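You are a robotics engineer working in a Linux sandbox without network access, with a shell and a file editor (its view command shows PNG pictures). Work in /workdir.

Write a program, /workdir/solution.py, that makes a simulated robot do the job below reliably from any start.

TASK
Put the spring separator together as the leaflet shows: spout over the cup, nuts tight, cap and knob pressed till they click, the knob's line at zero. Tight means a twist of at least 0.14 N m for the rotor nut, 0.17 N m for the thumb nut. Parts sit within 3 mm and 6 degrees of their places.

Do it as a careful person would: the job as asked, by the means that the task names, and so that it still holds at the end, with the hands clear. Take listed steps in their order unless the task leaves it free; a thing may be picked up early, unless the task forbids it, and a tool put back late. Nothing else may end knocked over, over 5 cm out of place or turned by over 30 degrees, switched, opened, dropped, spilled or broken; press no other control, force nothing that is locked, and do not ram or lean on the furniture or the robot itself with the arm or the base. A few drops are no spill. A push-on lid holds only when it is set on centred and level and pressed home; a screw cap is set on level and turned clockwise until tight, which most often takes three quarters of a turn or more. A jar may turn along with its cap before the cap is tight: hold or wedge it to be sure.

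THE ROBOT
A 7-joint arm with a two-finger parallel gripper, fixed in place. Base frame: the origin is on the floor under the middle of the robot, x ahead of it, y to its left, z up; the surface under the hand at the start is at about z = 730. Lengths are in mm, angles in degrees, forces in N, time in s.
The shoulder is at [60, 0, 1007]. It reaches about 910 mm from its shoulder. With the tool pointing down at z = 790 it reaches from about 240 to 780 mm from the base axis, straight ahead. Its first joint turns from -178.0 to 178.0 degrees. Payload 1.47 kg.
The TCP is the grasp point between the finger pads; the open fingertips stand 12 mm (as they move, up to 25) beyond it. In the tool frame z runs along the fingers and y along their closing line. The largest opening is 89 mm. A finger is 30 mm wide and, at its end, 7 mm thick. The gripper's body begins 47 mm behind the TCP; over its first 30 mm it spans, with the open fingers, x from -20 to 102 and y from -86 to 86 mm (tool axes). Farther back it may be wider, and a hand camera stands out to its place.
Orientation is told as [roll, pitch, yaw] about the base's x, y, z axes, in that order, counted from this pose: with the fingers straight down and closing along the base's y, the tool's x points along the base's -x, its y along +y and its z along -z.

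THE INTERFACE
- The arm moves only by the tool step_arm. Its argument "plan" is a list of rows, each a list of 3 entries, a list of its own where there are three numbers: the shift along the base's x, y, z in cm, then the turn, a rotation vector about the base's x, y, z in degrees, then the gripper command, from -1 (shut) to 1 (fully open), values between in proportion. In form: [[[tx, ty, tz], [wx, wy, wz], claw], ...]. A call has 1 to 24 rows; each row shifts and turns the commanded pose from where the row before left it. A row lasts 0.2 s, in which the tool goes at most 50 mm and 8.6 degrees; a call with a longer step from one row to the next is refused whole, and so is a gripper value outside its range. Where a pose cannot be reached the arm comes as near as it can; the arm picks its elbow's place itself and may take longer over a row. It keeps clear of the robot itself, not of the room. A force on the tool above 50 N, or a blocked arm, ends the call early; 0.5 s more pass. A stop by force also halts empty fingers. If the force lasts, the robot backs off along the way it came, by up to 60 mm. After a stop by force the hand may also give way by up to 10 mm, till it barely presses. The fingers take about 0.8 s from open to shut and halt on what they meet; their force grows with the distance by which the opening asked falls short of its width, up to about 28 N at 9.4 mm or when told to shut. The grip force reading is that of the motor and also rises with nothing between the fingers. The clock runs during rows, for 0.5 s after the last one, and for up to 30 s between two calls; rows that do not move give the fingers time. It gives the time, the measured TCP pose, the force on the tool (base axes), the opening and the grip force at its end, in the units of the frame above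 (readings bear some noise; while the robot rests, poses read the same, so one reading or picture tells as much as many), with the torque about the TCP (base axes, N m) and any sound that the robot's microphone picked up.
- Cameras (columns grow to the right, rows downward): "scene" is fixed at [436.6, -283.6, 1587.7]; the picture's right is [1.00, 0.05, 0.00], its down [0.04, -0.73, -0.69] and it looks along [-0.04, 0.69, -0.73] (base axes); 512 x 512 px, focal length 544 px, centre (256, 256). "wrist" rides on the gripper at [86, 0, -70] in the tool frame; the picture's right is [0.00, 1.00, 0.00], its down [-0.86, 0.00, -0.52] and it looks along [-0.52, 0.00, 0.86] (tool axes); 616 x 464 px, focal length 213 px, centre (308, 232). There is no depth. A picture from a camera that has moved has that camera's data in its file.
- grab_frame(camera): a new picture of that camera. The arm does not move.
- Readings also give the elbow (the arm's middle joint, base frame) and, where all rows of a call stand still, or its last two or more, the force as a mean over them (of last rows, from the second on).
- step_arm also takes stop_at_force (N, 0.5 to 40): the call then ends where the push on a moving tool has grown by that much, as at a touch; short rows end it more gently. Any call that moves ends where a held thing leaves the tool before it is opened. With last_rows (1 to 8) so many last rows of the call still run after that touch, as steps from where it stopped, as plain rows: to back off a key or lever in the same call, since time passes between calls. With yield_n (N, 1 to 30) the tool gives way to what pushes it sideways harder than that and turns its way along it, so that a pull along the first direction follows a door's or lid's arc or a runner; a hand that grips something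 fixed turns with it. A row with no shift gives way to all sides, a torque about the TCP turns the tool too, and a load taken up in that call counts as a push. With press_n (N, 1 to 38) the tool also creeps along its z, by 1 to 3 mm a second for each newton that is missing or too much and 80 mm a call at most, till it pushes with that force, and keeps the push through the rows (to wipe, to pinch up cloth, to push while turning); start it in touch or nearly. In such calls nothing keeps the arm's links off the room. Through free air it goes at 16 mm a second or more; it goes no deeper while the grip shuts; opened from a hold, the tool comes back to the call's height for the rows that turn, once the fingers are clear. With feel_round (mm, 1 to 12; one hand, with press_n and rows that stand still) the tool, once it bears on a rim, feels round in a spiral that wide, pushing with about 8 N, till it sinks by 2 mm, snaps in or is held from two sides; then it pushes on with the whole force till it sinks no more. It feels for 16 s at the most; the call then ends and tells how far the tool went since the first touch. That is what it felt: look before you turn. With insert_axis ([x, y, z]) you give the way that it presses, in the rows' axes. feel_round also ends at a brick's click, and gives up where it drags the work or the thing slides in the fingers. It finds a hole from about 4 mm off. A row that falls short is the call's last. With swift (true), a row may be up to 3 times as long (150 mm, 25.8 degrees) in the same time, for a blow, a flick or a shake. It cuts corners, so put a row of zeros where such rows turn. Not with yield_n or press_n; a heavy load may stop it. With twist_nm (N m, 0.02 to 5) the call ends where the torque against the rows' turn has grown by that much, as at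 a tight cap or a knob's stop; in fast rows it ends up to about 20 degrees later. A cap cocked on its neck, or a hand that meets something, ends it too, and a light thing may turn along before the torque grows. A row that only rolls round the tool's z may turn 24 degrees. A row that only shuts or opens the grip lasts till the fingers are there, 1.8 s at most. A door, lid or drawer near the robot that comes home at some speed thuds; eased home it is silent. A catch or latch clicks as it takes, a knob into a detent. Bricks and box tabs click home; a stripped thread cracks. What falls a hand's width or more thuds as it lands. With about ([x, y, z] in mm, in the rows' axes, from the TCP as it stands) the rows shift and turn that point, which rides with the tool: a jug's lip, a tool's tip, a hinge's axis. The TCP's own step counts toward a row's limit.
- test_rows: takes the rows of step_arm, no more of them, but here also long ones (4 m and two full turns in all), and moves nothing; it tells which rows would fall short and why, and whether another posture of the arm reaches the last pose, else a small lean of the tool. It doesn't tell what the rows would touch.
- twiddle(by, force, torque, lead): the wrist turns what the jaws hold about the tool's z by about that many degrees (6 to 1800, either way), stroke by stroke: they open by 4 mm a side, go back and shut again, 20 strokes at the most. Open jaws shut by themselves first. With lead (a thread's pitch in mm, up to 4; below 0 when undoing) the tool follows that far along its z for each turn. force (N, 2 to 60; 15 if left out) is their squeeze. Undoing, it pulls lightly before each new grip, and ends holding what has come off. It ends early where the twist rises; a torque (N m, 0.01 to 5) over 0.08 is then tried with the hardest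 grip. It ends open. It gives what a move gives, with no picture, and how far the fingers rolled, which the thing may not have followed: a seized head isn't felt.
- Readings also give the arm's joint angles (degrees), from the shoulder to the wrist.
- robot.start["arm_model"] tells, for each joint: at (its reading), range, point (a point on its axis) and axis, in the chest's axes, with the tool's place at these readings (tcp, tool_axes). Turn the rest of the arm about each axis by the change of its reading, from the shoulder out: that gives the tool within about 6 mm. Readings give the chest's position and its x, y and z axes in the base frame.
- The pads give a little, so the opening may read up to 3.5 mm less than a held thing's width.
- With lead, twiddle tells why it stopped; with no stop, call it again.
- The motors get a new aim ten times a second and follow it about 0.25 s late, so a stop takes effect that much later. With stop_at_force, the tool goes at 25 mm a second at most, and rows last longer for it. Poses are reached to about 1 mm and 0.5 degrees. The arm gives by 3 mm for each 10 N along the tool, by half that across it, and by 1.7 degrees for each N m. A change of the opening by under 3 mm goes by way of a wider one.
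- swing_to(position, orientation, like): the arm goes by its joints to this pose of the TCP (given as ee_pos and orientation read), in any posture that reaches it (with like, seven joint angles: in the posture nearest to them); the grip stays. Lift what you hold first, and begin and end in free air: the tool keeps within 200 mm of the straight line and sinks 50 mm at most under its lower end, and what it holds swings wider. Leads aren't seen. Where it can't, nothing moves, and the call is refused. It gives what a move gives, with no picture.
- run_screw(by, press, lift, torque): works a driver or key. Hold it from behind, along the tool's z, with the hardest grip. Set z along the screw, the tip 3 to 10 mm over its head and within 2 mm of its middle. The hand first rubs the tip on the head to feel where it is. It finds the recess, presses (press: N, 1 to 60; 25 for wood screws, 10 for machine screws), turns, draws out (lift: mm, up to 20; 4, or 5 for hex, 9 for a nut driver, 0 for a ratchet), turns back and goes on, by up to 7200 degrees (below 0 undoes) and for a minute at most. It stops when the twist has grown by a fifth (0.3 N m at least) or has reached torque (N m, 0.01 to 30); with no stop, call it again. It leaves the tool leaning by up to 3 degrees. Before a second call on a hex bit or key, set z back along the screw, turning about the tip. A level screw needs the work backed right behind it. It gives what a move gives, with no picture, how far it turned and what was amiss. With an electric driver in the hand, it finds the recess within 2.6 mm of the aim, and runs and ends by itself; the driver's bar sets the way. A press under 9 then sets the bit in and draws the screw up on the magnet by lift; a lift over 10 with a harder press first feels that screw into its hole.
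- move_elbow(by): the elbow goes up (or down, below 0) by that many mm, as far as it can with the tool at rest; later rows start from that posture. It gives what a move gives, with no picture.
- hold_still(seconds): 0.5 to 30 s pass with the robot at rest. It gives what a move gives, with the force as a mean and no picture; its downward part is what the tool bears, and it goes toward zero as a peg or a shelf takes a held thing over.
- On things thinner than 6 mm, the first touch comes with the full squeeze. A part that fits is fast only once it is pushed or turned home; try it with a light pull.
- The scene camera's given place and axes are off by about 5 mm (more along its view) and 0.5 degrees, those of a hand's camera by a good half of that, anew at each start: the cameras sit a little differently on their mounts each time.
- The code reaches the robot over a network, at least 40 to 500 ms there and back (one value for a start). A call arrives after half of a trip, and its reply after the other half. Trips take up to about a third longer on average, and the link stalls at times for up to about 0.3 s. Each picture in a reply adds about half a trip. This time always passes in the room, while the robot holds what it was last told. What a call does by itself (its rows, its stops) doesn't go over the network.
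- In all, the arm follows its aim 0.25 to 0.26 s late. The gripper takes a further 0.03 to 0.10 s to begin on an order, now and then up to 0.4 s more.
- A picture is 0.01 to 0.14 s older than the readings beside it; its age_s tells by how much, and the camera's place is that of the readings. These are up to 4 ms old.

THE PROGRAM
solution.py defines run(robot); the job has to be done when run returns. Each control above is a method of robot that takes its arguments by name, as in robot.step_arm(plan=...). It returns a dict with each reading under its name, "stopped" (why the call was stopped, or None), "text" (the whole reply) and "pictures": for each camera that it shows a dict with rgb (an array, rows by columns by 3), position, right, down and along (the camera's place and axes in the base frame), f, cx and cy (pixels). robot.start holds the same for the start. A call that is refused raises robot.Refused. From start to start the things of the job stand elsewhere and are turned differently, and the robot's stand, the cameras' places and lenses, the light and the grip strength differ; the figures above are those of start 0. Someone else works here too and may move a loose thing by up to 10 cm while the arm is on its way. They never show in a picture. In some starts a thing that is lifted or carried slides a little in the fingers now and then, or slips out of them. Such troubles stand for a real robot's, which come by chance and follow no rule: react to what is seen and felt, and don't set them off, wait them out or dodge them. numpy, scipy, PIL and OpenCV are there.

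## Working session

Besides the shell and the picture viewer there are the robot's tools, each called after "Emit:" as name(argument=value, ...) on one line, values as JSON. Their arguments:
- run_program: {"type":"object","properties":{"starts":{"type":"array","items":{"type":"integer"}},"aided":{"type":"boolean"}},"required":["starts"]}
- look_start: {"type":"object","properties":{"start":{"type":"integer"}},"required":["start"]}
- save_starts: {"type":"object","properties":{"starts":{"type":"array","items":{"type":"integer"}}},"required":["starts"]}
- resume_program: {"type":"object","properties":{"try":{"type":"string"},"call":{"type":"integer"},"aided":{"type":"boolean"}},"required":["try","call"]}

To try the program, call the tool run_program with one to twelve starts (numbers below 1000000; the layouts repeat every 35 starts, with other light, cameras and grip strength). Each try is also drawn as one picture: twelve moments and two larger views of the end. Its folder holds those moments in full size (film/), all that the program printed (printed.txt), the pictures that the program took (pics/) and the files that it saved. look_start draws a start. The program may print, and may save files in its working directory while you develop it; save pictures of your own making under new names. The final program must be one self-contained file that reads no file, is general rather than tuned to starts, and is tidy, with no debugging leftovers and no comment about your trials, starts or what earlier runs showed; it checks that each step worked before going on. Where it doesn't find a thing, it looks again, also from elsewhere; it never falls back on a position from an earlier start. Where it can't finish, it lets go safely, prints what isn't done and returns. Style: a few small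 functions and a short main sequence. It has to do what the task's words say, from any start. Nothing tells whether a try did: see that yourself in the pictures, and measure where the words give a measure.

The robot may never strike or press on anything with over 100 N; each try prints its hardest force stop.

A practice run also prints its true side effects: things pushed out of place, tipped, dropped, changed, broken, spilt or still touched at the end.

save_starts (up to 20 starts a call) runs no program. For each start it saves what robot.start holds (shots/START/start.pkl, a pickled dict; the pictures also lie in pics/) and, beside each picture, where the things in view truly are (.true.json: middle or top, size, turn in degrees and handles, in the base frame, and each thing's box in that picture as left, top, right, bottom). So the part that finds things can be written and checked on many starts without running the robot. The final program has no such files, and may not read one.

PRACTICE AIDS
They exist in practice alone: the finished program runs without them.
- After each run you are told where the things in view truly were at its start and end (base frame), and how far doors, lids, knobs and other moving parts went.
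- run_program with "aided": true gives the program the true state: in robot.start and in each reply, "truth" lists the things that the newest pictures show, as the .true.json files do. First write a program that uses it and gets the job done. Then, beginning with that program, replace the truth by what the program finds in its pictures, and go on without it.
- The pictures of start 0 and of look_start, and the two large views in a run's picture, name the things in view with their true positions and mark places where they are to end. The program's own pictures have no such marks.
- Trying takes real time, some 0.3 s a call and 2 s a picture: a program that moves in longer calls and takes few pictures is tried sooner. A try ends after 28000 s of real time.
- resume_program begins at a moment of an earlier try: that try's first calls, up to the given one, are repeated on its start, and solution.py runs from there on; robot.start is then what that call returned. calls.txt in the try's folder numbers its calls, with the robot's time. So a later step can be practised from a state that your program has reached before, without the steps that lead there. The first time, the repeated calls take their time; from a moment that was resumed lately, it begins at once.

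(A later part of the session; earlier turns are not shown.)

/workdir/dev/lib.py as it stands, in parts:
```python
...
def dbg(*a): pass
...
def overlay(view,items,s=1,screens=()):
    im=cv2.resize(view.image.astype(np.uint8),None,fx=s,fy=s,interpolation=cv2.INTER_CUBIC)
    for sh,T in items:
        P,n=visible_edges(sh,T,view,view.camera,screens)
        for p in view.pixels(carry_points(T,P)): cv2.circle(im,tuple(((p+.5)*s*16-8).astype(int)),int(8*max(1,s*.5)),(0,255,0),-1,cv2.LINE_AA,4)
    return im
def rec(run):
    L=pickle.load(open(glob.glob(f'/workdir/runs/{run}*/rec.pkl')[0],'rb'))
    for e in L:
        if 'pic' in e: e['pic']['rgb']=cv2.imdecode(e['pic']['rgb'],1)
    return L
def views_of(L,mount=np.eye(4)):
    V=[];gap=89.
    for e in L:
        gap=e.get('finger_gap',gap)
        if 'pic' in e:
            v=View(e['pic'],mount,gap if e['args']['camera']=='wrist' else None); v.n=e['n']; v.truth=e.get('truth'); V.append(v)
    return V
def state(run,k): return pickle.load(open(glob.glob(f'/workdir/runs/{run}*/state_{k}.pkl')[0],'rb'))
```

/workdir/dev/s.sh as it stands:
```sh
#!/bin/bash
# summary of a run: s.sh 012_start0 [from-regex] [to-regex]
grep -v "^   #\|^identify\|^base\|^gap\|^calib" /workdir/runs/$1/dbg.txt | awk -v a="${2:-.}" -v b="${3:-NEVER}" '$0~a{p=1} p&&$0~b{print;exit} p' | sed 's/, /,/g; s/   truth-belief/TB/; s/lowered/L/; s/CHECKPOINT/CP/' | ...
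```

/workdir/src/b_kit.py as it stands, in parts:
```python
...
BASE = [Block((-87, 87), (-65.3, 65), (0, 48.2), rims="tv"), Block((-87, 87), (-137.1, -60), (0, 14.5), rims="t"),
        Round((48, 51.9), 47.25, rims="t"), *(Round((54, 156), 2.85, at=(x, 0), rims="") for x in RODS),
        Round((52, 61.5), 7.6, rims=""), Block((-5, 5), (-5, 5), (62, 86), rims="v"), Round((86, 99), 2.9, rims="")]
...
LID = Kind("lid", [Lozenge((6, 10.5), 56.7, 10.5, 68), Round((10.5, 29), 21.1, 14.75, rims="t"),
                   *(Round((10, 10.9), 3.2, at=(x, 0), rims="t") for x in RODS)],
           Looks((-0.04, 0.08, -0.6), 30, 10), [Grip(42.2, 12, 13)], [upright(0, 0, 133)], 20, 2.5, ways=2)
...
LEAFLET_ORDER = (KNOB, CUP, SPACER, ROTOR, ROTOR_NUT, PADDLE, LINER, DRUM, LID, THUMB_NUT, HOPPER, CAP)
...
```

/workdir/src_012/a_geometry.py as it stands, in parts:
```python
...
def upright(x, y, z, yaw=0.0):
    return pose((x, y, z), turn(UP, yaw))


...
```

```bash
cd /workdir; for s in 0 2 3; do echo == $s; tail -1 runs/014_start$s/dbg.txt; done; dev/s.sh 014_start0 "PLAN rotor nut" | cut -c1-1500; grep -n "PLAN rotor nut" -A24 runs/014_start0/dbg.txt | head -60 | cut -c1-250
```

```text
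== 0
real 570.53 cpu 100.84
== 2
real 954.19 cpu 61.57
== 3
real 476.48 cpu 137.04

PLAN rotor nut 0.0 0.0 90.0 -2.93 63.27 | see rotor nut [-0.22,0.29] 0.0 0.58 0.54 85 | see rotor nut [0.11,-0.55] 0.0 0.59 0.54 85 | 
TROUBLE the arm was stopped on its way (stopped in row 9: the held thing left the tool; the commanded pose is now the measured one) | 
SEATED rotor nut [-0.35,0.86,-5.27] -0.0 0.63 0.33 0.5 168 | 
PLAN rotor nut 0.0 0.0 120.0 18.27 63.27 | see rotor nut [-0.48,0.19] -0.0 0.39 0.33 85 | see rotor nut [-0.65,0.54] -0.0 0.31 0.33 85 | 
TROUBLE the fingers missed it | 
PLAN rotor nut 0.0 0.0 120.0 18.18 63.27 | see rotor nut [-3.0,4.95] -0.0 0.47 0.33 85 | see rotor nut [3.2,-5.02] -0.0 0.34 0.33 85 | 
TROUBLE the fingers missed it | 
PLAN rotor nut 0.0 0.0 120.0 18.2 63.27 | see rotor nut [-3.3,4.93] -0.0 0.43 0.33 85 | see rotor nut [1.73,-3.19] -0.0 0.31 0.33 85 | 
TROUBLE the fingers missed it | 
PLAN rotor nut 0.0 0.0 135.0 33.09 63.27 | see rotor nut [-3.41,2.5] -0.0 0.44 0.33 85 | see rotor nut [-2.95,1.46] -0.0 0.3 0.33 85 | 
TROUBLE the fingers missed it | real 570.53 cpu 100.84 | 
264:PLAN rotor nut 0.0 0.0 90.0 -2.93 63.27
265-   #143 1  t315.4 p[402.9, 523.8, 868.7] y-87 F[-0.15, -0.19, -0.03] M[0.01, 0.02, 0.01] g35.8/0.1 j3=3 
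266-   #144 16  t319.2 p[32.4, 561.6, 929.0] y-90 F[-0.45, -0.17, -0.02] M[-0.02, 0.01, -0.01] g35.8/0.0 j3=13 
267-   #145 picture
268-see rotor nut [-0.22, 0.29] 0.0 0.58 0.54 85
269-   #146 24 {'stop_at_force': 5} t324.9 p[30.9, 561.4, 811.8] y-90 F[0.6, 0.3, -0.1] M[0.0, 0.01, 0.04] g35.8/0.0 j3=12 
270-   #147 7 {'stop_at_force': 5} t326.9 p[31.0, 561.7, 786.9] y-90 F[0.02, 0.04, -0.09] M[0.0, -0.03, 0.02] g35.8/0.1 j3=12 
271-   #148 picture
272-see rotor nut [0.11, -0.55] 0.0 0.59 0.54 85
273-   #149 7 {'stop_at_force': 5} t329.2 p[31.1, 561.2, 763.6] y-90 F[0.29, -0.23, -0.3] M[0.0, 0.0, 0.01] g35.8/0.0 j3=11 
274-   #150 1  t330.2 p[31.1, 561.2, 763.6] y-90 F[0.04, 0.13, 0.21] M[0.02, -0.03, -0.01] g22.7/27.9 j3=11 
275-gap 22.7 23.8
276-   #151 picture
277-   #152 5 {'stop_at_force': 10} t332.0 p[31.2, 560.8, 775.1] y-90 F[-0.03, -0.41, -0.9] M[0.01, 0.0, 0.01] g22.7/28.1 j3=12 
278-   #153 move_elbow {'by': 100} t332.9 p[31.2, 560.9, 775.0] y-90 F[1.0, 0.4, -1.7] M[-0.01, 0.01, 0.0] g22.7/27.7 j3=12 out of reach, approached as far as the arm can: row 1
279-   #154 19  t335.2 p[95.2, 571.5, 939.0] y-85 F[2.9, -1.1, -0.4] M[0.0, 0.22, 0.0] g0.1/22.8 j3=12 heard: thud, thud, thud | stopped in row 9: the held thing left the tool; the commanded pose is now the measured one
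280-TROUBLE the arm was stopped on its way (stopped in row 9: the held thing left the tool; the commanded pose is now the measured one)
281-   #155 1  t336.4 p[88.7, 571.6, 938.9] y-85 F[0.03, 0.04, -0.12] M[0.01, -0.01, 0.01] g7.9/0.0 j3=12 
282-   #156 9 {'stop_at_force': 5} t338.9 p[89.3, 571.4, 974.0] y-85 F[-0.26, 0.18, -0.04] M[-0.01, 0.03, -0.03] g7.9/0.0 j3=13 
283-   #157 15  t342.5 p[368.3, 470.7, 981.4] y-123 F[0.33, -0.16, -0.34] M[0.0, 0.02, -0.01] g7.9/0.2 j3=0 
284-   #158 picture
285-base [-0.25, -0.12] -0.18 0.62 330
286-base [-0.25, -0.12] -0.18 0.62 330
287-   #159 15  t346.5 p[220.3, 314.9, 936.4] y-117 F[-0.05, -0.17, -0.28] M[0.01, -0.02, -0.01] g7.9/0.1 j3=0 
288-   #160 picture
--
371:PLAN rotor nut 0.0 0.0 120.0 18.27 63.27
372-   #205 1  t470.5 p[402.8, 523.2, 940.0] y177 F[0.13, 0.09, -0.14] M[0.01, -0.06, 0.02] g35.8/0.2 j3=-8 
373-   #206 15  t474.2 p[403.7, 524.2, 928.9] y-105 F[-0.23, 0.11, -0.2] M[0.0, 0.0, -0.01] g35.8/0.2 j3=4 
374-   #207 picture
375-see rotor nut [-0.48, 0.19] -0.0 0.39 0.33 85
376-   #208 14 {'stop_at_force': 5} t477.9 p[403.9, 524.1, 869.8] y-105 F[-0.09, 0.02, -0.2] M[-0.02, 0.0, 0.01] g35.8/0.0 j3=4 
377-   #209 picture
378-see rotor nut [-0.65, 0.54] -0.0 0.31 0.33 85
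379-   #210 7 {'stop_at_force': 5} t480.2 p[403.9, 525.2, 845.7] y-105 F[0.24, -0.09, 0.12] M[-0.01, -0.01, 0.03] g35.8/0.1 j3=4 
380-   #211 1  t481.4 p[403.9, 526.3, 846.0] y-105 F[0.06, 0.07, 0.05] M[0.01, -0.03, 0.0] g5.3/27.2 j3=4 
381-gap 5.3 23.8
382-TROUBLE the fingers missed it
383-   #212 1  t482.4 p[403.9, 526.3, 845.9] y-105 F[-0.21, 0.08, 0.16] M[-0.05, 0.01, 0.02] g12.9/0.1 j3=4 
384-   #213 9 {'stop_at_force': 5} t484.8 p[403.9, 525.4, 881.0] y-105 F[0.37, -0.11, 0.0] M[0.0, 0.01, 0.01] g12.9/0.0 j3=5 
385-   #214 16  t488.7 p[368.4, 470.3, 980.7] y-123 F[-0.18, -0.35, -0.15] M[-0.03, 0.0, -0.02] g12.9/0.0 j3=4 
386-   #215 picture
387-base [-0.26, -0.08] -0.2 0.6 317
388-base [-0.26, -0.08] -0.2 0.6 317
389-   #216 15  t492.7 p[220.4, 314.0, 936.6] y-117 F[-0.28, -0.24, -0.12] M[-0.03, 0.0, 0.01] g12.9/0.1 j3=4 
390-   #217 picture
391-   #218 15  t496.5 p[62.9, 520.5, 935.9] y-90 F[-0.14, 0.21, -0.19] M[0.0, -0.02, -0.01] g12.9/0.0 j3=19 
392-   #219 picture
393-   #220 15  t500.3 p[206.7, 677.5, 936.1] y-102 F[0.41, 0.21, -0.11] M[0.05, 0.0, 0.01] g12.9/0.1 j3=10 
394-   #221 picture
395-   #222 24  t506.7 p[565.8, 336.4, 936.0] y-147 F[-1.0, -0.9, 0.2] M[0.01, 0.0, 0.0] g12.9/0.1 j3=-4 
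--
415:PLAN rotor nut 0.0 0.0 120.0 18.18 63.27
416-   #227 1  t521.1 p[399.9, 178.4, 936.7] y-152 F[-0.12, 0.48, 0.0] M[0.03, -0.01, -0.01] g36.0/0.1 j3=-8 
417-   #228 15  t524.7 p[402.9, 526.3, 929.4] y-105 F[-0.03, 0.29, 0.25] M[0.0, -0.01, 0.0] g36.0/0.1 j3=2 
418-   #229 picture
419-see rotor nut [-3.0, 4.95] -0.0 0.47 0.33 85
420-   #230 14 {'stop_at_force': 5} t528.4 p[403.8, 531.8, 870.5] y-105 F[-0.06, 0.11, -0.24] M[0.0, 0.02, -0.01] g36.0/0.0 j3=3 
421-   #231 picture
422-see rotor nut [3.2, -5.02] -0.0 0.34 0.33 85
```

```bash
cd /workdir; for s in 0 1 2 3 4 5 6 7 8 9 11 34; do echo == $s; grep -n "held thing left" -B4 runs/014_start$s/dbg.txt | cut -c1-200; done
```

```text
== 0
275-gap 22.7 23.8
276-   #151 picture
277-   #152 5 {'stop_at_force': 10} t332.0 p[31.2, 560.8, 775.1] y-90 F[-0.03, -0.41, -0.9] M[0.01, 0.0, 0.01] g22.7/28.1 j3=12 
278-   #153 move_elbow {'by': 100} t332.9 p[31.2, 560.9, 775.0] y-90 F[1.0, 0.4, -1.7] M[-0.01, 0.01, 0.0] g22.7/27.7 j3=12 out of reach, approached as far as the arm can: row 1
279:   #154 19  t335.2 p[95.2, 571.5, 939.0] y-85 F[2.9, -1.1, -0.4] M[0.0, 0.22, 0.0] g0.1/22.8 j3=12 heard: thud, thud, thud | stopped in row 9: the held thing left the tool; the commanded pose is n
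280:TROUBLE the arm was stopped on its way (stopped in row 9: the held thing left the tool; the commanded pose is now the measured one)
== 1
== 2
== 3
62-gap 24.3 24.2
63-   #37 picture
64-   #38 5 {'stop_at_force': 10} t90.8 p[612.7, 4.9, 773.0] y-129 F[-0.19, 0.11, -0.2] M[0.0, -0.01, -0.02] g24.3/28.3 j3=-29 
65-   #39 move_elbow {'by': 100} t91.8 p[612.7, 5.0, 773.0] y-129 F[0.0, -0.3, -0.1] M[0.01, -0.01, 0.02] g24.3/27.9 j3=-22 out of reach, approached as far as the arm can: row 1
66:   #40 19  t96.1 p[476.9, 228.5, 937.0] y-163 F[-1.03, -0.43, 0.54] M[0.01, 0.01, 0.03] g0.0/22.9 j3=-16 heard: thud | stopped in row 19: the held thing left the tool; the commanded pose is now the
67:TROUBLE the arm was stopped on its way (stopped in row 19: the held thing left the tool; the commanded pose is now the measured one)
--
127-slide [-0.07, 0.0] 0.51 55
128-   truth-belief [0.44, -0.35, -0.2] yaw -0.2 tilt 0 0.2
129-base [0.23, 0.03] 0.08 0.48 400
130-   #72 24 {'stop_at_force': 5} t168.5 p[479.5, 231.3, 821.0] y-165 F[-0.7, 0.3, -0.1] M[0.01, 0.0, -0.02] g0.1/22.4 j3=-20 
131:   #73 7 {'stop_at_force': 5} t169.3 p[479.3, 231.3, 821.1] y-165 F[0.4, -0.5, 0.0] M[-0.01, 0.02, 0.02] g0.1/22.9 j3=-19 stopped in row 1: the held thing left the tool; the commanded pose is now 
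== 4
169-   #101 1  t231.1 p[172.4, 597.9, 770.6] y-78 F[-0.07, 0.05, 0.12] M[0.01, -0.02, 0.0] g24.8/22.6 j3=10 
170-gap 24.8 25
171-   #102 picture
172-   #103 5 {'stop_at_force': 10} t233.1 p[172.3, 597.5, 782.6] y-78 F[0.26, 0.09, -0.38] M[-0.02, 0.0, 0.02] g24.8/22.7 j3=11 
173:   #104 19  t235.8 p[236.1, 591.6, 946.3] y-82 F[1.2, -0.1, 0.0] M[0.05, 0.11, 0.03] g0.0/19.0 j3=12 heard: thud | stopped in row 11: the held thing left the tool; the commanded pose is now the me
174:TROUBLE the arm was stopped on its way (stopped in row 11: the held thing left the tool; the commanded pose is now the measured one)
--
746-gap 5.5 5.6
747-   #459 picture
748-refit [0.46, -0.91, -0.28] [-0.06, -0.07, -0.56] 0.34 239
749-   #460 5 {'stop_at_force': 10} t946.6 p[191.2, 756.0, 833.1] y-79 F[0.14, -0.28, -1.31] M[-0.05, 0.09, 0.01] g5.5/22.6 j3=14 
750:   #461 24  t948.7 p[197.4, 752.6, 994.9] y-82 F[-0.8, -0.4, -1.0] M[0.0, 0.01, 0.01] g0.0/18.2 j3=14 stopped in row 8: the held thing left the tool; the commanded pose is now the measured one
751:TROUBLE the arm was stopped on its way (stopped in row 8: the held thing left the tool; the commanded pose is now the measured one)
== 5
== 6
== 7
515-gap 4.9 4.3
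516-   #326 picture
517-refit [-1.1, -1.42, 0.79] [0.79, -0.17, 1.17] 0.43 205
518-   #327 5 {'stop_at_force': 10} t672.6 p[14.7, 630.5, 791.9] y-90 F[0.05, -0.02, -2.49] M[0.02, 0.11, 0.03] g4.9/22.6 j3=-0 
519:   #328 19  t674.9 p[60.3, 627.6, 955.5] y-90 F[1.5, 0.5, -0.1] M[-0.01, 0.11, -0.02] g0.0/19.2 j3=-1 stopped in row 8: the held thing left the tool; the commanded pose is now the measured one
520:TROUBLE the arm was stopped on its way (stopped in row 8: the held thing left the tool; the commanded pose is now the measured one)
== 8
381-   #243 1  t490.5 p[248.9, 313.3, 774.5] y-132 F[-0.08, 0.24, -0.07] M[-0.01, -0.01, 0.0] g4.4/25.9 j3=15 
382-gap 4.4 3.9
383-   #244 picture
384-   #245 5 {'stop_at_force': 10} t492.1 p[249.1, 314.2, 787.0] y-132 F[-0.18, 0.0, 1.53] M[0.02, 0.03, -0.01] g0.2/22.0 j3=15 
385:   #246 18  t493.1 p[250.9, 317.4, 819.8] y-132 F[0.9, 1.8, 1.7] M[-0.16, 0.09, -0.05] g0.2/22.9 j3=16 stopped in row 3: the held thing left the tool; the commanded pose is now the measured one
386:TROUBLE the arm was stopped on its way (stopped in row 3: the held thing left the tool; the commanded pose is now the measured one)
== 9
== 11
== 34
493-gap 4.6 5.6
494-   #306 picture
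495-refit [-0.73, -0.6, -0.37] [-0.0, -0.35, 0.17] 0.56 351
496-   #307 5 {'stop_at_force': 10} t633.6 p[313.7, 652.4, 830.6] y-96 F[-0.04, 0.21, -1.23] M[0.0, 0.05, 0.02] g4.6/26.3 j3=2 
497:   #308 19  t635.7 p[328.1, 640.4, 994.1] y-90 F[1.1, -0.2, -0.3] M[0.05, 0.11, 0.01] g0.0/22.8 j3=4 stopped in row 8: the held thing left the tool; the commanded pose is now the measured one
498:TROUBLE the arm was stopped on its way (stopped in row 8: the held thing left the tool; the commanded pose is now the measured one)
```

View /workdir/runs/014_start0/film.png

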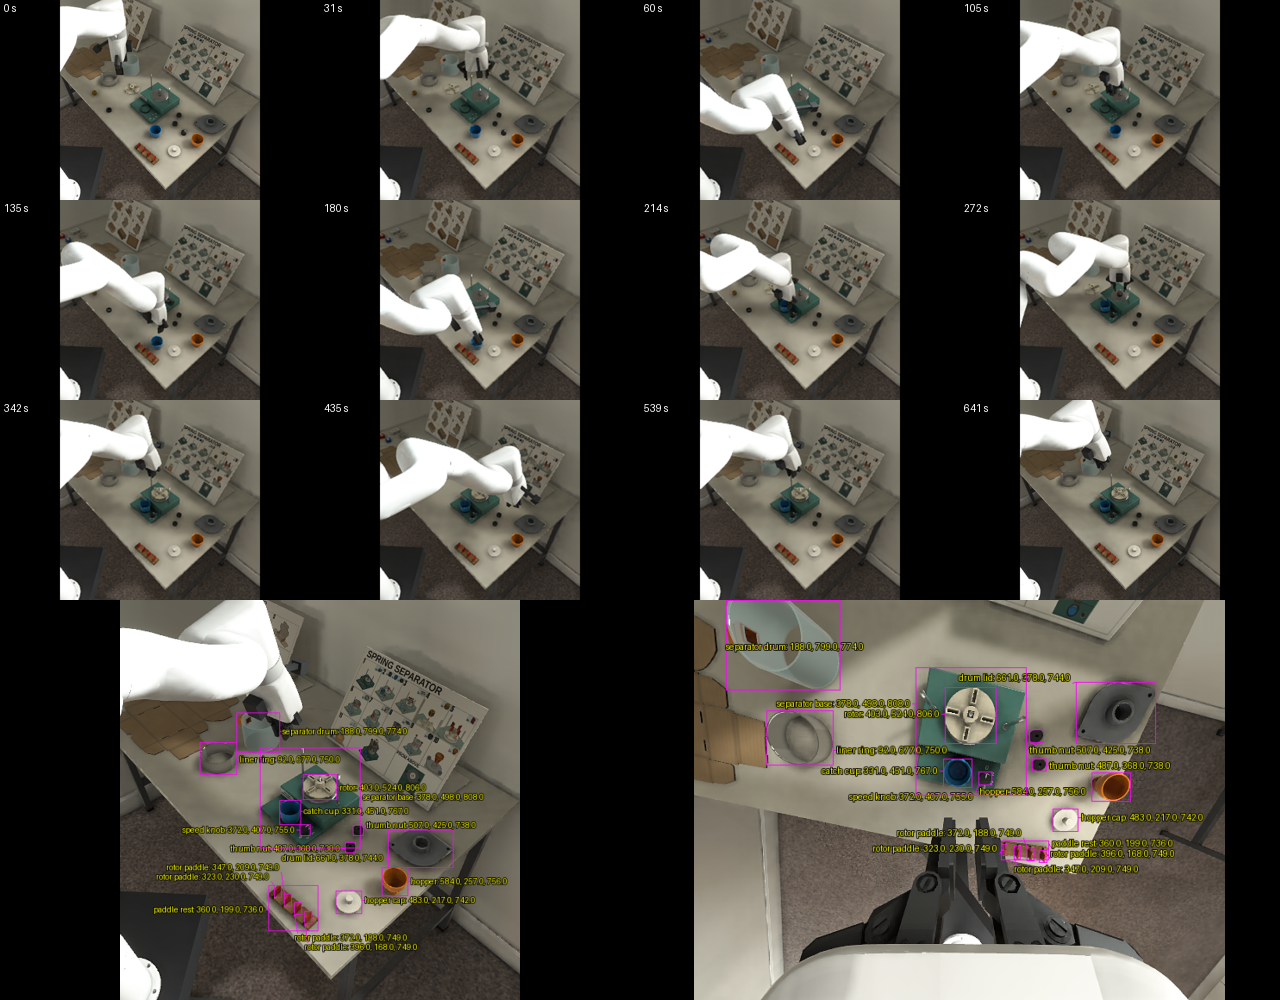

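```bash
cd /workdir; dev/s.sh 014_start3 | cut -c1-1200; sed -n 62,135p runs/014_start3/dbg.txt | grep -v identify | cut -c1-200 | tail -32
```

```text
CP 0 call 27 t 57.0 | 
PLAN knob 0.0 0.0 60.0 49.31 -13.9 | see knob [0.38,-0.04] 1.65 0.65 0.56 84 | see knob [-0.05,0.01] -0.66 0.61 0.56 84 | 
TROUBLE the arm was stopped on its way (stopped in row 19: the held thing left the tool; the commanded pose is now the measured one) | 
PLAN knob 0.0 0.0 60.0 5.21 -13.9 | see knob [0.09,0.01] 1.04 0.61 0.57 84 | see knob [0.0,0.02] -0.76 0.57 0.57 84 | slide [-0.07,0.0] 0.51 55 | TB [0.44,-0.35,-0.2] yaw -0.2 tilt 0 0.2 | 
TROUBLE it touched something on its way down | 
SEATED knob [2.79,1.06,-0.74] -0.29 0.6 0.17 0.5 168 | 
TROUBLE it is nowhere to be seen | 
PLAN knob 0.0 0.0 60.0 40.17 -13.9 | see knob [-0.54,-3.25] -2.55 0.21 0.19 83 | see knob [0.98,1.58] 2.94 0.19 0.19 84 | 
TROUBLE the fingers missed it | 
SEATED knob [2.34,2.18,1.22] 1.03 1.09 0.15 0.5 167 | 
TROUBLE it is nowhere to be seen | real 476.48 cpu 137.04 | 
   #53 3  t122.1 p[661.9, 175.0, 936.8] y-164 F[0.0, -0.46, -0.18] M[0.02, 0.0, 0.0] g8.0/0.1 j3=-20 
   #54 picture
   #55 move_elbow {'by': 100} t123.1 p[661.9, 175.0, 937.0] y-164 F[0.1, 0.3, -0.5] M[-0.01, -0.01, -0.01] g8.0/0.1 j3=-20 out of reach, approached as far as the arm can: row 1
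   #56 15  t126.7 p[496.8, 24.7, 936.5] y-177 F[-0.28, 0.1, -0.12] M[-0.01, 0.02, 0.01] g8.0/0.1 j3=-28 
   #57 picture
PLAN knob 0.0 0.0 60.0 5.21 -13.9
   #58 1  t140.0 p[497.0, 24.7, 936.5] y-177 F[0.09, -0.18, -0.18] M[0.0, 0.01, -0.01] g36.0/0.0 j3=-28 
   #59 move_elbow {'by': 100} t140.9 p[497.0, 24.7, 936.5] y-177 F[-0.5, 0.3, 0.5] M[0.01, -0.01, 0.0] g36.0/0.0 j3=-28 out of reach, approached as far as the arm can: row 1
   #60 15  t144.5 p[540.9, 176.6, 929.5] y-154 F[0.01, 0.03, -0.25] M[-0.02, 0.0, -0.01] g36.0/0.1 j3=-22 
   #61 picture
see knob [0.09, 0.01] 1.04 0.61 0.57 84
   #62 24 {'stop_at_force': 5} t150.1 p[541.0, 175.8, 810.8] y-154 F[-0.7, 0.1, -1.1] M[0.0, 0.02, -0.02] g36.0/0.1 j3=-21 
   #63 8 {'stop_at_force': 5} t152.3 p[540.8, 176.7, 782.1] y-154 F[0.41, -0.07, 0.13] M[-0.04, 0.03, 0.01] g36.0/0.0 j3=-19 
   #64 picture
see knob [0.0, 0.02] -0.76 0.57 0.57 84
   #65 7 {'stop_at_force': 5} t154.7 p[540.4, 176.3, 762.2] y-154 F[0.06, -0.24, -0.16] M[-0.01, -0.01, -0.01] g36.0/0.0 j3=-18 
   #66 1  t155.9 p[540.4, 176.3, 762.3] y-154 F[0.18, 0.06, 0.17] M[0.0, 0.02, 0.01] g24.3/28.2 j3=-18 
gap 24.3 24.2
   #67 picture
   #68 5 {'stop_at_force': 10} t157.6 p[540.5, 175.9, 774.4] y-154 F[-0.27, -0.28, -0.3] M[0.0, 0.0, 0.0] g24.3/28.1 j3=-19 
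   #69 move_elbow {'by': 100} t158.5 p[540.4, 176.0, 774.3] y-154 F[0.4, -0.4, 0.0] M[0.0, -0.04, -0.03] g24.3/28.0 j3=-19 out of reach, approached as far as the arm can: row 1
   #70 19  t162.9 p[479.1, 232.0, 937.1] y-165 F[-0.35, 0.16, 0.3] M[-0.04, -0.02, 0.02] g24.3/27.8 j3=-18 
   #71 picture
slide [-0.07, 0.0] 0.51 55
   truth-belief [0.44, -0.35, -0.2] yaw -0.2 tilt 0 0.2
base [0.23, 0.03] 0.08 0.48 400
   #72 24 {'stop_at_force': 5} t168.5 p[479.5, 231.3, 821.0] y-165 F[-0.7, 0.3, -0.1] M[0.01, 0.0, -0.02] g0.1/22.4 j3=-20 
   #73 7 {'stop_at_force': 5} t169.3 p[479.3, 231.3, 821.1] y-165 F[0.4, -0.5, 0.0] M[-0.01, 0.02, 0.02] g0.1/22.9 j3=-19 stopped in row 1: the held thing left the tool; the commanded pose is now the 
TROUBLE it touched something on its way down
   #74 1  t170.2 p[479.4, 231.2, 821.0] y-165 F[-0.22, -0.02, 0.0] M[0.02, -0.02, 0.0] g8.3/0.0 j3=-19 
   #75 9 {'stop_at_force': 5} t172.6 p[479.2, 231.4, 856.0] y-165 F[-0.3, 0.18, 0.32] M[-0.02, 0.01, -0.03] g8.3/0.1 j3=-20 
   #76 16  t176.4 p[458.6, 307.6, 980.7] y-142 F[0.23, 0.2, 0.11] M[-0.03, 0.03, 0.0] g8.3/0.1 j3=-14 
```

```bash
cd /workdir; grep -n "PLAN lid" -A32 runs/014_start2/dbg.txt | head -40 | cut -c1-200; echo; for s in 1 2 4 5 6 7 8 9 11 34; do echo -n "$s: "; sed -n '/PLAN liner/,$p' runs/014_start$s/dbg.txt | grep "^base\|^PLAN" | awk '{if($1=="PLAN")printf "%s ",$2; else printf "(%s %s %s %s/%s) ",$2,$3,$4,$5,$6}' | cut -c1-900; echo; done
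```

```text
607:PLAN lid 26.0 0.0 -90.0 24.27 -10.09
608-   #384 1  t734.4 p[426.0, 577.0, 909.6] y-78 F[0.08, 0.2, 0.21] M[0.03, -0.04, -0.01] g53.7/0.2 j3=28 
609-   #385 move_elbow {'by': 100} t735.5 p[426.2, 577.0, 909.7] y-78 F[0.2, 0.5, 0.5] M[-0.03, 0.02, -0.02] g53.7/0.1 j3=14 out of reach, approached as far as the arm can: row 1
610-   #386 15  t739.2 p[678.8, 512.8, 932.9] y-116 F[0.39, 0.18, 0.09] M[0.03, -0.02, -0.03] g53.7/0.0 j3=4 
611-   #387 picture
612-see lid [0.03, -0.17] -0.11 0.4 0.4 251
613-   #388 24 {'stop_at_force': 5} t745.0 p[678.4, 513.2, 814.8] y-116 F[1.4, -0.2, 0.5] M[0.02, 0.03, -0.01] g53.7/0.0 j3=5 
614-   #389 6 {'stop_at_force': 5} t746.9 p[677.7, 513.2, 795.3] y-116 F[0.12, -0.32, -0.03] M[-0.01, 0.0, 0.01] g53.7/0.1 j3=5 
615-   #390 picture
616-see lid [0.24, 0.52] -0.14 0.48 0.4 219
617-   #391 8 {'stop_at_force': 5} t749.4 p[678.7, 512.3, 769.8] y-116 F[-0.14, -0.24, -0.09] M[-0.01, 0.02, 0.0] g53.7/0.1 j3=6 
618-   #392 1  t750.7 p[678.7, 512.4, 770.1] y-116 F[0.19, -0.16, 0.17] M[0.01, 0.05, 0.01] g40.6/28.2 j3=6 
619-gap 40.6 42.2
620-   #393 picture
621-   #394 5 {'stop_at_force': 10} t752.5 p[678.6, 512.3, 781.7] y-116 F[0.01, 0.09, -1.0] M[0.0, 0.01, -0.01] g40.6/27.9 j3=6 
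622-   #395 18  t756.7 p[473.2, 592.9, 933.7] y-135 F[-0.75, -0.21, -1.04] M[0.0, -0.03, 0.0] g40.6/28.1 j3=-10 
623-   #396 picture
624-slide [0.03, 0.01] 0.34 208
625-   truth-belief [-0.89, 0.02, 0.32] yaw -0.2 tilt 0 0.1
626-base [-0.23, 0.03] 0.08 0.14 112
627-TROUBLE the base is not where it was
628-   #397 6 {'stop_at_force': 10} t758.9 p[473.6, 593.1, 954.1] y-135 F[0.08, 0.51, -1.29] M[-0.02, -0.01, 0.02] g40.6/28.0 j3=-10 
629-   #398 5 {'stop_at_force': 10} t760.5 p[473.4, 593.4, 965.5] y-135 F[0.03, -0.17, -0.69] M[-0.02, 0.01, 0.01] g40.6/28.2 j3=-10 
630-   #399 15  t764.1 p[676.9, 512.0, 933.4] y-116 F[0.33, -0.08, -1.32] M[0.02, -0.02, 0.01] g40.6/28.0 j3=4 
631-   #400 picture
632-slide [-0.16, -0.23] 0.35 208
633-   truth-belief [-0.4, 0.22, -1.21] yaw -0.2 tilt 1 0.8
634-base [0.31, 0.92] 0.14 0.32 145
635-   #401 24 {'stop_at_force': 5} t770.1 p[680.5, 512.9, 815.6] y-116 F[0.5, 1.0, 0.2] M[-0.02, 0.02, 0.01] g40.6/27.7 j3=5 
636-   #402 9 {'stop_at_force': 5} t772.5 p[680.9, 513.0, 781.3] y-116 F[0.24, 0.19, -1.07] M[-0.02, -0.02, -0.04] g40.6/28.3 j3=5 
637-   #403 picture
638-slide [0.24, 0.16] 0.36 209
639-   truth-belief [-0.53, -0.05, -0.13] yaw 0.2 tilt 0 0.2
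--
666:PLAN lid 26.0 0.0 -90.0 24.41 -9.91
667-   #421 1  t813.2 p[475.2, 246.6, 937.6] y-149 F[-0.06, -0.08, 0.33] M[-0.03, 0.0, 0.01] g54.2/0.1 j3=-5 
668-   #422 15  t816.8 p[679.6, 512.5, 934.0] y-116 F[-0.15, 0.26, -0.11] M[0.0, -0.01, 0.0] g54.2/0.1 j3=6 
669-   #423 picture
670-see lid [-0.08, 0.09] -0.28 0.42 0.38 251
671-   #424 24 {'stop_at_force': 5} t822.7 p[679.5, 512.8, 815.9] y-116 F[0.2, -0.5, 0.2] M[0.05, 0.0, -0.01] g54.2/0.0 j3=7 

1: liner ([-0.07, 0.16] -0.07 0.55/300) ([-0.29, 0.02] -0.03 0.55/253) drum ([0.25, 0.31] 0.13 0.44/269) ([0.25, 0.29] 0.11 0.5/219) lid ([0.04, 0.25] -0.18 0.39/147) ([-0.12, 0.28] -0.16 0.34/157) thumb ([-0.25, 0.31] 0.13 0.47/160) ([-0.39, 0.18] 0.03 0.48/154) thumb ([0.09, 0.24] 0.05 0.4/143) ([0.0, 0.33] 0.01 0.4/132) tighten tighten tighten hopper ([-0.21, 0.04] -0.11 0.33/156) ([-0.17, -0.5] -0.39 0.3/154) cap ([0.02, -0.17] -0.18 0.34/157) ([-0.11, 0.24] -0.03 0.36/150) 

2: liner ([-0.53, -0.12] -0.07 0.36/299) ([-0.5, -0.08] -0.05 0.37/258) drum ([0.07, 0.06] 0.24 0.36/219) ([-0.17, 0.01] 0.42 0.31/182) lid ([-0.23, 0.03] 0.08 0.14/112) ([0.31, 0.92] 0.14 0.32/145) ([-1.24, 0.96] -0.31 0.14/31) ([-0.2, -0.77] -0.07 0.41/276) ([-0.2, -0.77] -0.07 0.41/276) lid ([-0.8, -1.03] -0.1 0.14/111) ([0.8, -0.23] 0.38 0.33/146) ([-2.08, 0.64] -0.55 0.13/33) ([-0.96, -0.19] -0.43 0.42/272) ([-0.0, -0.0] -0.0 0.41/275) lid ([-0.27, -0.47] 0.01 0.15/113) ([0.42, -0.13] 0.28 0.31/144) ([-1.31, 1.29] -0.24 0.14/31) ([-0.08, -0.18] 0.0 0.41/275) ([-0.08, -0.18] 0.0 0.41/275) lid ([-0.31, 0.16] 0.1 0.12/121) ([1.42, 0.25] 0.43 0.28/82) ([-2.26, 0.18] -0.24 0.07/25) ([-1.98, -0.17] -0.46 0.42/217) ([0.12, 0.02] -0.02 0.42/272) lid ([0.42, 0.07] 0.18 0.12/123) ([1.43, 0.12] 0.42 0.27/85) ([-1.3, 0.38] -0.14 0.09/24) 

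4: liner ([-0.38, -0.08] -0.06 0.49/298) ([-0.45, -0.09] -0.08 0.47/253) drum ([-0.52, -0.29] 0.0 0.46/182) ([-0.15, -0.15] 0.01 0.48/177) ([-0.76, 0.37] -0.25 0.23/68) ([-0.2, -1.12] -0.15 0.44/24) ([1.17, -0.48] 0.36 0.46/306) ([-0.05, -0.0] -0.0 0.46/313) drum ([-0.36, 0.01] 0.1 0.48/318) ([-0.36, 0.01] 0.1 0.48/318) drum ([-0.51, 0.06] -0.28 0.48/175) ([-0.28, 0.26] -0.19 0.44/143) lid ([-0.51, 0.2] -0.12 0.3/140) ([-0.77, 0.29] -0.1 0.3/149) thumb ([-0.32, -0.35] -0.07 0.43/156) ([-0.15, -0.11] -0.1 0.44/152) thumb ([0.05, 0.04] -0.13 0.29/111) ([0.17, 0.06] -0.07 0.26/102) tighten tighten tighten hopper ([0.55, 0.07] 0.06 0.32/162) ([0.05, 0.13] 0.02 0.3/150) cap ([0.45, 0.05] 0.03 0.34/151) ([0.64, -0.07] 0.05 0.34/150) 

5: liner ([0.03, 0.02] -0.09 0.6/298) ([0.09, 0.02] -0.07 0.58/262) drum ([0.31, 0.35] -0.07 0.57/164) ([0.1, 0.36] -0.26 0.51/119) lid ([0.42, 0.19] -0.02 0.18/144) ([1.12, 1.05] 0.15 0.43/129) ([0.6, 1.2] 0.13 0.19/22) ([-1.13, -0.64] -0.18 0.65/240) ([0.04, 0.01] -0.01 0.64/271) lid ([0.39, -0.07] 0.07 0.18/144) ([0.44, -0.3] 0.1 0.24/109) thumb ([-0.16, -0.65] -0.26 0.48/151) ([0.32, -0.85] -0.36 0.5/141) thumb ([-0.19, 0.9] 0.3 0.47/138) ([0.07, 0.23] -0.02 0.45/138) tighten tighten tighten hopper ([-0.05, -0.65] -0.19 0.41/139) ([-0.24, -0.69] -0.35 0.36/143) cap ([-0.16, -0.15] -0.06 0.53/132) ([-0.02, -0.26] -0.1 0.51/132) 

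6: liner ([-0.06, -0.1] -0.03 0.43/296) ([0.05, -0.14] 0.03 0.41/252) drum ([0.16, -0.35] 0.22 0.37/276) ([0.34, -0.37] 0.18 0.41/226) lid ([0.1, 0.09] -0.15 0.32/163) ([-0.01, 0.23] -0.15 0.3/160) thumb ([-0.33, 0.18] 0.49 0.36/158) ([-0.27, 0.25] 0.57 0.36/153) thumb ([0.41, -0.12] 0.18 0.34/139) ([0.33, 0.04] 0.17 0.34/132) tighten tighten tighten hopper ([0.17, 0.31] 0.09 0.28/160) ([-0.06, 0.18] 0.03 0.26/158) cap ([-0.01, 0.13] 0.17 0.29/154) ([0.01, -0.1] 0.22 0.4/132) 

7: liner ([0.02, -0.1] -0.02 0.53/320) ([0.02, -0.1] -0.02 0.53/320) liner ([-0.22, 0.06] -0.22 0.48/296) ([-0.49, -0.05] -0.12 0.49/248) drum ([0.27, -0.19] 0.0 0.41/273) ([0.39, -0.12] 0.01 0.48/230) lid ([-0.24, 0.3] -0.23 0.34/164) ([-0.34, 0.22] -0.26 0.36/155) thumb ([-0.93, 0.45] -0.3 0.46/157) ([0.01, -0.27] -0.0 0.44/154) thumb ([0.84, -0.09] 0.16 0.37/151) ([-0.3, 0.11] -0.11 0.4/137) tighten tighten tighten hopper ([0.09, 0.0] 0.09 0.38/155) ([-0.51, 0.06] -0.05 0.38/153) cap ([0.04, -0.23] 0.05 0.45/112) ([0.04, -0.23] 0.05 0.45/112) cap ([-0.21, -0.09] -0.01 0.39/152) ([-0.09, 0.03] -0.01 0.41/150) 

8: liner ([-0.21, -0.05] -0.18 0.61/296) ([-0.2, -0.27] -0.09 0.57/255) drum ([0.57, -0.14] -0.12 0.6/175) ([0.24, -0.06] -0.13 0.6/126) lid ([0.2, -0.28] -0.33 0.44/159) ([0.16, -0.25] -0.3 0.42/159) thumb ([-0.74, 0.04] 0.05 0.59/156) ([-0.29, 0.09] -0.06 0.58/155) thumb ([0.25, 0.12] -0.02 0.44/105) ([0.22, 0.14] -0.16 0.37/96) tighten tighten tighten hopper ([-0.16, -0.36] -0.24 0.41/157) ([-0.2, -0.42] -0.2 0.39/151) cap ([-0.6, -0.57] -0.29 0.42/149) ([0.3, -0.04] 0.11 0.42/150) 

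9: liner ([-0.4, -0.22] -0.08 0.53/297) ([-0.55, 0.07] -0.04 0.51/255) drum ([-0.23, 0.28] -0.19 0.47/188) ([-0.26, -0.05] -0.13 0.5/150) lid ([-0.09, 0.25] -0.02 0.39/166) ([-0.07, 0.34] 0.06 0.38/161) thumb ([-0.91, 0.27] -0.05 0.46/159) ([0.06, 0.01] -0.02 0.47/153) thumb ([0.84, -0.07] 0.09 0.32/116) ([0.03, 0.23] -0.17 0.3/94) tighten tighten tighten hopper ([-0.19, -0.06] -0.04 0.39/155) ([-0.26, -0.17] -0.17 0.37/152) cap ([-0.17, -0.17] -0.02 0.43/148) ([-0.29, -0.13] -0.12 0.41/143) 

11: liner ([-0.18, -0.06] -0.07 0.57/299) ([-0.39, -0.04] -0.1 0.59/253) ([-0.18, -0.01] 0.08 0.58/245) ([-1.1, -0.04] 0.1 0.48/99) drum ([1.37, -0.17] -0.17 0.53/267) ([-0.28, 0.43] 0.01 0.56/222) lid ([-0.32, 0.32] 0.19 0.22/135) ([-0.13, 0.87] 0.38 0.31/83) thumb ([-0.66, -0.37] -0.42 0.55/158) ([-0.67, -0.34] -0.36 0.54/148) thumb ([-0.29, -0.78] -0.28 0.52/126) ([-0.01, 0.01] 0.01 0.52/126) thumb ([-0.05, 0.09] -0.03 0.53/122) ([-0.05, 0.09] -0.03 0.53/122) thumb ([0.41, 0.31] 0.11 0.4/106) ([0.59, 0.66] 0.26 0.37/99) tighten tighten tighten hopper ([-0.39, -0.59] -0.3 0.41/139) ([-0.48, -0.05] -0.27 0.39/136) cap ([-0.42, -0.22] -0.25 0.48/141) ([-0.38, -0.1] -0.26 0.49/141) 

34: liner ([-0.27, -0.06] -0.19 0.65/235) ([0.06, -0.07] -0.03 0.61/197) drum ([0.02, -0.19] -0.08 0.66/318) ([0.02, -0.19] -0.08 0.66/318) drum ([0.21, -0.08] -0.01 0.49/196) ([-0.21, -0.42] -0.07 0.58/188) lid ([0.22, 0.04] -0.0 0.35/114) ([0.2, -0.29] 0.07 0.31/128) thumb ([-0.23, -0.28] -0.17 0.64/158) ([-0.23, -0.27] -0.2 0.63/157) thumb ([0.11, -0.29] -0.2 0.44/148) ([-0.02, -0.21] -0.26 0.46/143) tighten tighten tighten hopper ([-0.2, 0.12] -0.36 0.34/164) ([0.14, -0.76] -0.12 0.36/161) cap ([0.19, -0.48] -0.02 0.4/167) ([0.08, 0.04] -0.15 0.45/144) 
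```

```bash
cd /workdir; grep -n "touched something on its way to" -B12 runs/014_start11/dbg.txt runs/014_start7/dbg.txt | cut -d/ -f3- | cut -c1-220; dev/s.sh 014_start4 "PLAN drum" "PLAN lid" | cut -c1-2500
```

```text
dbg.txt-695-   #448 1  t904.3 p[495.5, 572.0, 905.1] y-137 F[0.09, 0.06, 0.43] M[-0.01, 0.01, 0.01] g36.8/0.0 j3=8 
dbg.txt-696-   #449 9 {'stop_at_force': 5} t906.8 p[498.5, 573.4, 941.1] y-137 F[-0.31, -0.04, 0.12] M[0.03, -0.02, -0.02] g36.4/0.1 j3=8 
dbg.txt-697-   #450 picture
dbg.txt-698-   TRUTH-seat [-0.53, -0.29, 0.0] yaw  tilt 0 0.0
dbg.txt-699-SEATED thumb nut [0.47, -0.14, 0.69] 0.0 0.2 0.63 0.68 80
dbg.txt-700-CHECKPOINT 14 call 450 t 906.8
dbg.txt-701-PLAN thumb nut 16.0 0.0 75.0 37.78 33.53
dbg.txt-702-   #451 1  t908.2 p[498.5, 573.4, 941.1] y-137 F[0.05, -0.34, -0.13] M[0.01, -0.04, 0.0] g36.4/0.2 j3=8 
dbg.txt-703-   #452 15  t911.9 p[667.9, 461.5, 938.1] y-105 F[0.56, -0.25, -0.09] M[0.01, 0.02, 0.01] g36.9/0.1 j3=17 
dbg.txt-704-   #453 picture
dbg.txt-705-see thumb nut [0.43, 0.06] 0.0 0.64 0.66 79
dbg.txt-706-   #454 24 {'stop_at_force': 5} t917.8 p[668.0, 462.0, 831.2] y-105 F[-0.2, -0.2, 0.9] M[0.05, 0.06, 0.03] g36.9/0.1 j3=17 stopped in row 24: FORCE
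dbg.txt:707:TROUBLE the hand touched something on its way to it
--
dbg.txt-723-   #468 picture
dbg.txt-724-   #469 15  t949.4 p[537.7, 181.4, 936.0] y-159 F[-0.48, -0.26, 0.19] M[0.01, 0.0, 0.03] g44.6/0.1 j3=8 
dbg.txt-725-   #470 picture
dbg.txt-726-identify hopper [328.01, -73.29, 0.0] 0.65
dbg.txt-727-identify cap [244.87, -140.19, 0.0] 0.58
dbg.txt-728-identify thumb nut [132.33, 42.93, 0.0] 0.59
dbg.txt-729-PLAN thumb nut 16.0 0.0 75.0 37.82 33.23
dbg.txt-730-   #471 1  t954.2 p[537.7, 181.5, 936.0] y-159 F[0.04, -0.25, 0.03] M[0.01, 0.04, 0.01] g36.9/0.0 j3=8 
dbg.txt-731-   #472 15  t958.0 p[668.6, 462.9, 940.8] y-105 F[0.23, 0.04, 0.16] M[0.02, -0.01, 0.01] g36.9/0.1 j3=18 
dbg.txt-732-   #473 picture
dbg.txt-733-see thumb nut [0.6, 0.49] 0.0 0.68 0.59 79
dbg.txt-734-   #474 24 {'stop_at_force': 5} t964.1 p[668.0, 463.3, 832.8] y-105 F[0.0, -0.7, 0.7] M[0.03, 0.04, 0.0] g36.9/0.1 j3=18 stopped in row 24: FORCE
dbg.txt:735:TROUBLE the hand touched something on its way to it
--
dbg.txt-978-SEATED hopper [-0.22, 0.09, 0.16] 0.0 0.54 0.61 0.53 147
dbg.txt-979-CHECKPOINT 19 call 626 t 1247.3
dbg.txt-980-PLAN cap 0.0 0.0 30.0 -4.02 3.1
dbg.txt-981-   #627 1  t1249.1 p[401.9, 522.5, 969.6] y-120 F[0.03, 0.03, 0.01] M[0.0, 0.02, 0.0] g26.5/0.0 j3=14 
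dbg.txt-982-   #628 15  t1252.8 p[387.3, 221.1, 973.2] y-150 F[-0.13, -0.05, 0.23] M[-0.03, -0.03, -0.03] g26.5/0.0 j3=4 
dbg.txt-983-   #629 picture
dbg.txt-984-see cap [0.49, -0.18] 0.0 0.62 0.56 99
dbg.txt-985-   #630 24 {'stop_at_force': 5} t1258.7 p[389.2, 222.0, 853.8] y-150 F[0.3, 0.3, -0.2] M[0.02, 0.03, -0.02] g26.5/0.0 j3=5 
dbg.txt-986-   #631 15 {'stop_at_force': 5} t1262.4 p[388.9, 221.8, 787.4] y-150 F[-0.02, -0.33, -0.4] M[0.0, -0.04, 0.0] g26.5/0.2 j3=5 
dbg.txt-987-   #632 picture
dbg.txt-988-see cap [-0.22, 0.2] 0.0 0.56 0.56 84
dbg.txt-989-   #633 7 {'stop_at_force': 5} t1264.8 p[389.3, 222.1, 764.5] y-150 F[-0.39, -0.29, 0.77] M[0.0, -0.02, 0.01] g26.5/0.0 j3=5 stopped in row 7: FORCE
dbg.txt:990:TROUBLE the hand touched something on its way to it

PLAN drum 16.0 -52.3 30.0 7.08 -77.51 | see drum [0.18,0.05] -0.63 0.3 0.28 342 | see drum [-0.04,0.09] -0.04 0.31 0.28 300 | refit [-0.9,0.55,-1.52] [-1.09,-0.06,1.0] 0.34 254 | slide [0.17,-2.13] 0.17 246 | refit [3.05,-2.24,1.23] [1.04,2.15,1.58] 0.2 244 | TB [-3.82,-2.07,-18.78] yaw 1.2 tilt 2 2.7 | slide [0.0,-0.48] 0.18 245 | refit [-3.7,-4.29,3.06] [3.53,-1.59,-0.08] 0.27 238 | TB [0.05,-5.61,-15.38] yaw -0.2 tilt 3 3.9 | L 53.82 [14.39,4.02] | L 53.62 [14.19,3.33] | L 53.82 [13.37,3.87] | L 53.62 [14.58,3.75] | L 53.42 [14.06,4.36] | L 54.52 [14.39,2.28] | L 53.82 [14.62,4.17] | L 54.52 [14.74,2.5] | L 53.82 [13.0,4.47] | L 54.82 [12.89,2.79] | L 54.42 [15.82,3.96] | L 54.42 [16.02,3.5] | L 54.72 [12.75,3.63] | L 54.82 [16.56,3.72] | L 53.42 [13.86,4.82] | L 54.82 [14.54,1.67] | L 53.42 [13.02,5.03] | L 54.72 [13.8,2.04] | L 53.82 [15.6,5.05] | L 54.82 [15.78,2.38] | L 54.62 [12.26,4.25] | L 54.82 [12.08,2.68] | L 55.02 [16.91,4.68] | L 54.52 [16.77,3.22] | L 54.82 [11.68,3.6] | L 55.82 [18.79,3.71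] | L 54.12 [12.0,5.47] | L 55.02 [12.36,1.93] | 
TROUBLE it does not go in | slide [-2.15,0.53] 0.09 234 | refit [-9.12,3.17,4.15] [-2.65,-4.77,0.28] 0.18 258 | TB [-1.06,0.7,-10.83] yaw -0.4 tilt 4 3.5 | slide [-0.16,-1.01] 0.19 259 | refit [-1.43,1.04,4.96] [-0.42,0.48,0.29] 0.33 262 | TB [-0.74,-1.07,-1.81] yaw -0.2 tilt 1 0.7 | L 0.84 [0.59,-0.03] | 
PLAN drum 16.0 -52.3 45.0 21.32 -63.43 | see drum [0.33,0.17] -0.4 0.31 0.28 331 | see drum [-0.09,-0.04] -0.24 0.29 0.28 289 | refit [0.46,-0.91,-0.28] [-0.06,-0.07,-0.56] 0.34 239 | 
TROUBLE the arm was stopped on its way (stopped in row 8: the held thing left the tool; the commanded pose is now the measured one) | 
PLAN drum 12.0 -52.3 45.0 21.42 -63.37 | see drum [0.25,-0.03] -0.27 0.32 0.3 340 | see drum [-0.1,0.21] 0.03 0.3 0.3 291 | refit [1.46,-1.09,-0.23] [0.24,-0.11,-1.46] 0.29 244 | slide [0.26,0.03] 0.36 245 | refit [0.36,-0.58,-0.31] [0.38,0.28,0.3] 0.41 246 | TB [-0.38,-1.29,-1.06] yaw 0.1 tilt 0 0.2 | slide [0.02,-0.05] 0.48 246 | refit [0.13,-0.18,-0.12] [0.09,0.08,0.06] 0.49 245 | TB [-0.88,-1.59,-1.43] yaw 0.1 tilt 0 0.5 | L 1.43 [1.03,-0.71] |    TRUTH-seat [-0.33,0.26,-0.0] yaw -0.2 tilt 0 0.0 | 
SEATED drum [-0.77,1.88,0.92] 0.21 0.73 0.46 0.3 244 | CP 12 call 499 t 1038.6 | 
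PLAN lid 0.0 0.0 -45.0 -35.17 28.94 | 
```

```bash
cd /workdir/dev; cat vw.py; cat > /tmp/t.py <<'EOF'
from lib import *
ims=[]
for run,n,k in (('014_start2',396,12),('014_start5',None,12)):
    L=rec(run); s=state(run,k); V=views_of(L,s['mount'])
    if n is None:
        lines=open(f'/workdir/runs/{run}/dbg.txt').read().split('\n'); i=[j for j,l in enumerate(lines) if 'base is not where' in l][0]
        n=[int(l.split()[0][1:]) for l in lines[:i] if 'picture' in l][-1]
    v=[v for v in V if v.n==n][0]
    t=[t for t in v.truth if t['name']=='drum lid'][0]
    T=upright(*t['centre'][:2],t['foot_top_z'][0],t['yaw'])
    scr=[(LID.shape,T)]+[(LEAFLET_ORDER[k].shape,P) for k,P,_ in s['built']+s['loose']]
    ims.append(overlay(v,[(BASE,s['base'])],1,scr))
cv2.imwrite('/workdir/v/a.png',np.hstack(ims)[...,::-1])
EOF
PYTHONPATH=. python3 /tmp/t.py; sed -n '735,775p' ../runs/014_start11/dbg.txt | grep -v "picture\|identify" | cut -c1-170 | tail -16
```

```text
import pickle,cv2,numpy as np,glob
def load(run):
    return pickle.load(open(glob.glob(f'/workdir/runs/{run}*/log.pkl')[0],'rb'))
def pic(x): return list(x['pictures'].values())[0]
def sheet(ims,name,cols=3):
    ims=list(ims)
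    h=max(i.shape[0] for i in ims); w=max(i.shape[1] for i in ims)
    ims=[cv2.copyMakeBorder(i if i.ndim==3 else cv2.cvtColor(i,cv2.COLOR_GRAY2RGB),0,h-i.shape[0],0,w-i.shape[1],0) for i in ims]
    while len(ims)%cols: ims.append(np.zeros_like(ims[0]))
    cv2.imwrite(f'/workdir/v/{name}.png',np.vstack([np.hstack(ims[k:k+cols]) for k in range(0,len(ims),cols)])[...,::-1])
def crop(im,u,v,r,s=3):
    im=cv2.copyMakeBorder(im,r,r,r,r,0); u=int(u);v=int(v)
    return cv2.resize(im[v:v+2*r,u:u+2*r],None,fx=s,fy=s,interpolation=cv2.INTER_CUBIC)
def proj(p,X):
    d=np.asarray(X,float)-p['position']; z=d@p['along']
    return np.stack([p['cx']+p['f']*(d@p['right'])/z,p['cy']+p['f']*(d@p['down'])/z],-1)
   #489 15  t995.5 p[536.1, 182.8, 938.9] y-159 F[-0.04, -0.22, 0.22] M[-0.03, -0.02, 0.01] g44.7/0.1 j3=9 
PLAN thumb nut 16.0 0.0 75.0 37.81 33.23
   #491 1  t1000.7 p[536.2, 182.9, 938.8] y-159 F[0.03, -0.01, 0.07] M[-0.01, 0.04, 0.03] g36.7/0.0 j3=9 
   #492 15  t1004.5 p[668.5, 464.0, 936.9] y-105 F[0.47, 0.49, 0.21] M[0.01, 0.0, -0.01] g36.7/0.0 j3=19 
see thumb nut [0.62, 0.62] 0.0 0.65 0.63 79
   #494 24 {'stop_at_force': 5} t1010.5 p[670.8, 461.1, 820.1] y-105 F[-0.1, -0.7, 0.2] M[-0.03, -0.03, 0.0] g36.7/0.0 j3=18 
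   #495 9 {'stop_at_force': 5} t1013.0 p[670.4, 460.9, 786.3] y-105 F[0.15, 0.26, -0.22] M[0.0, 0.0, -0.01] g36.7/0.1 j3=18 
see thumb nut [-0.25, -0.02] 0.0 0.66 0.63 79
   #497 7 {'stop_at_force': 5} t1015.4 p[668.0, 462.0, 761.6] y-105 F[0.02, -0.03, -0.16] M[0.01, -0.01, -0.02] g36.7/0.0 j3=18 
   #498 1  t1016.9 p[668.1, 462.1, 761.8] y-105 F[0.02, 0.12, -0.05] M[0.02, -0.01, 0.03] g23.8/22.5 j3=18 
gap 23.8 24.6
   #500 5 {'stop_at_force': 10} t1018.8 p[668.9, 462.3, 773.5] y-105 F[0.07, 0.22, 0.14] M[0.02, 0.03, 0.01] g23.8/23.1 j3=18 
   #501 19  t1023.2 p[592.4, 476.7, 942.1] y-105 F[-0.14, 0.11, 0.07] M[0.02, 0.0, 0.0] g23.6/22.3 j3=20 
slide [0.29, -0.32] 0.61 50
   truth-belief [-0.2, 0.29, -0.02] yaw  tilt 0 0.2
base [0.41, 0.31] 0.11 0.4 106Traceback (most recent call last):
  File "/tmp/t.py", line 1, in <module>
    from lib import *
  File "/workdir/dev/lib.py", line 4, in <module>
    exec(''.join(open(f).read() for f in sorted(glob.glob('/workdir/src/*.py'))))
    ~~~~^^^^^^^^^^^^^^^^^^^^^^^^^^^^^^^^^^^^^^^^^^^^^^^^^^^^^^^^^^^^^^^^^^^^^^^^^
  File "<string>", line 10, in <module>
ModuleNotFoundError: No module named 'cv2'
```

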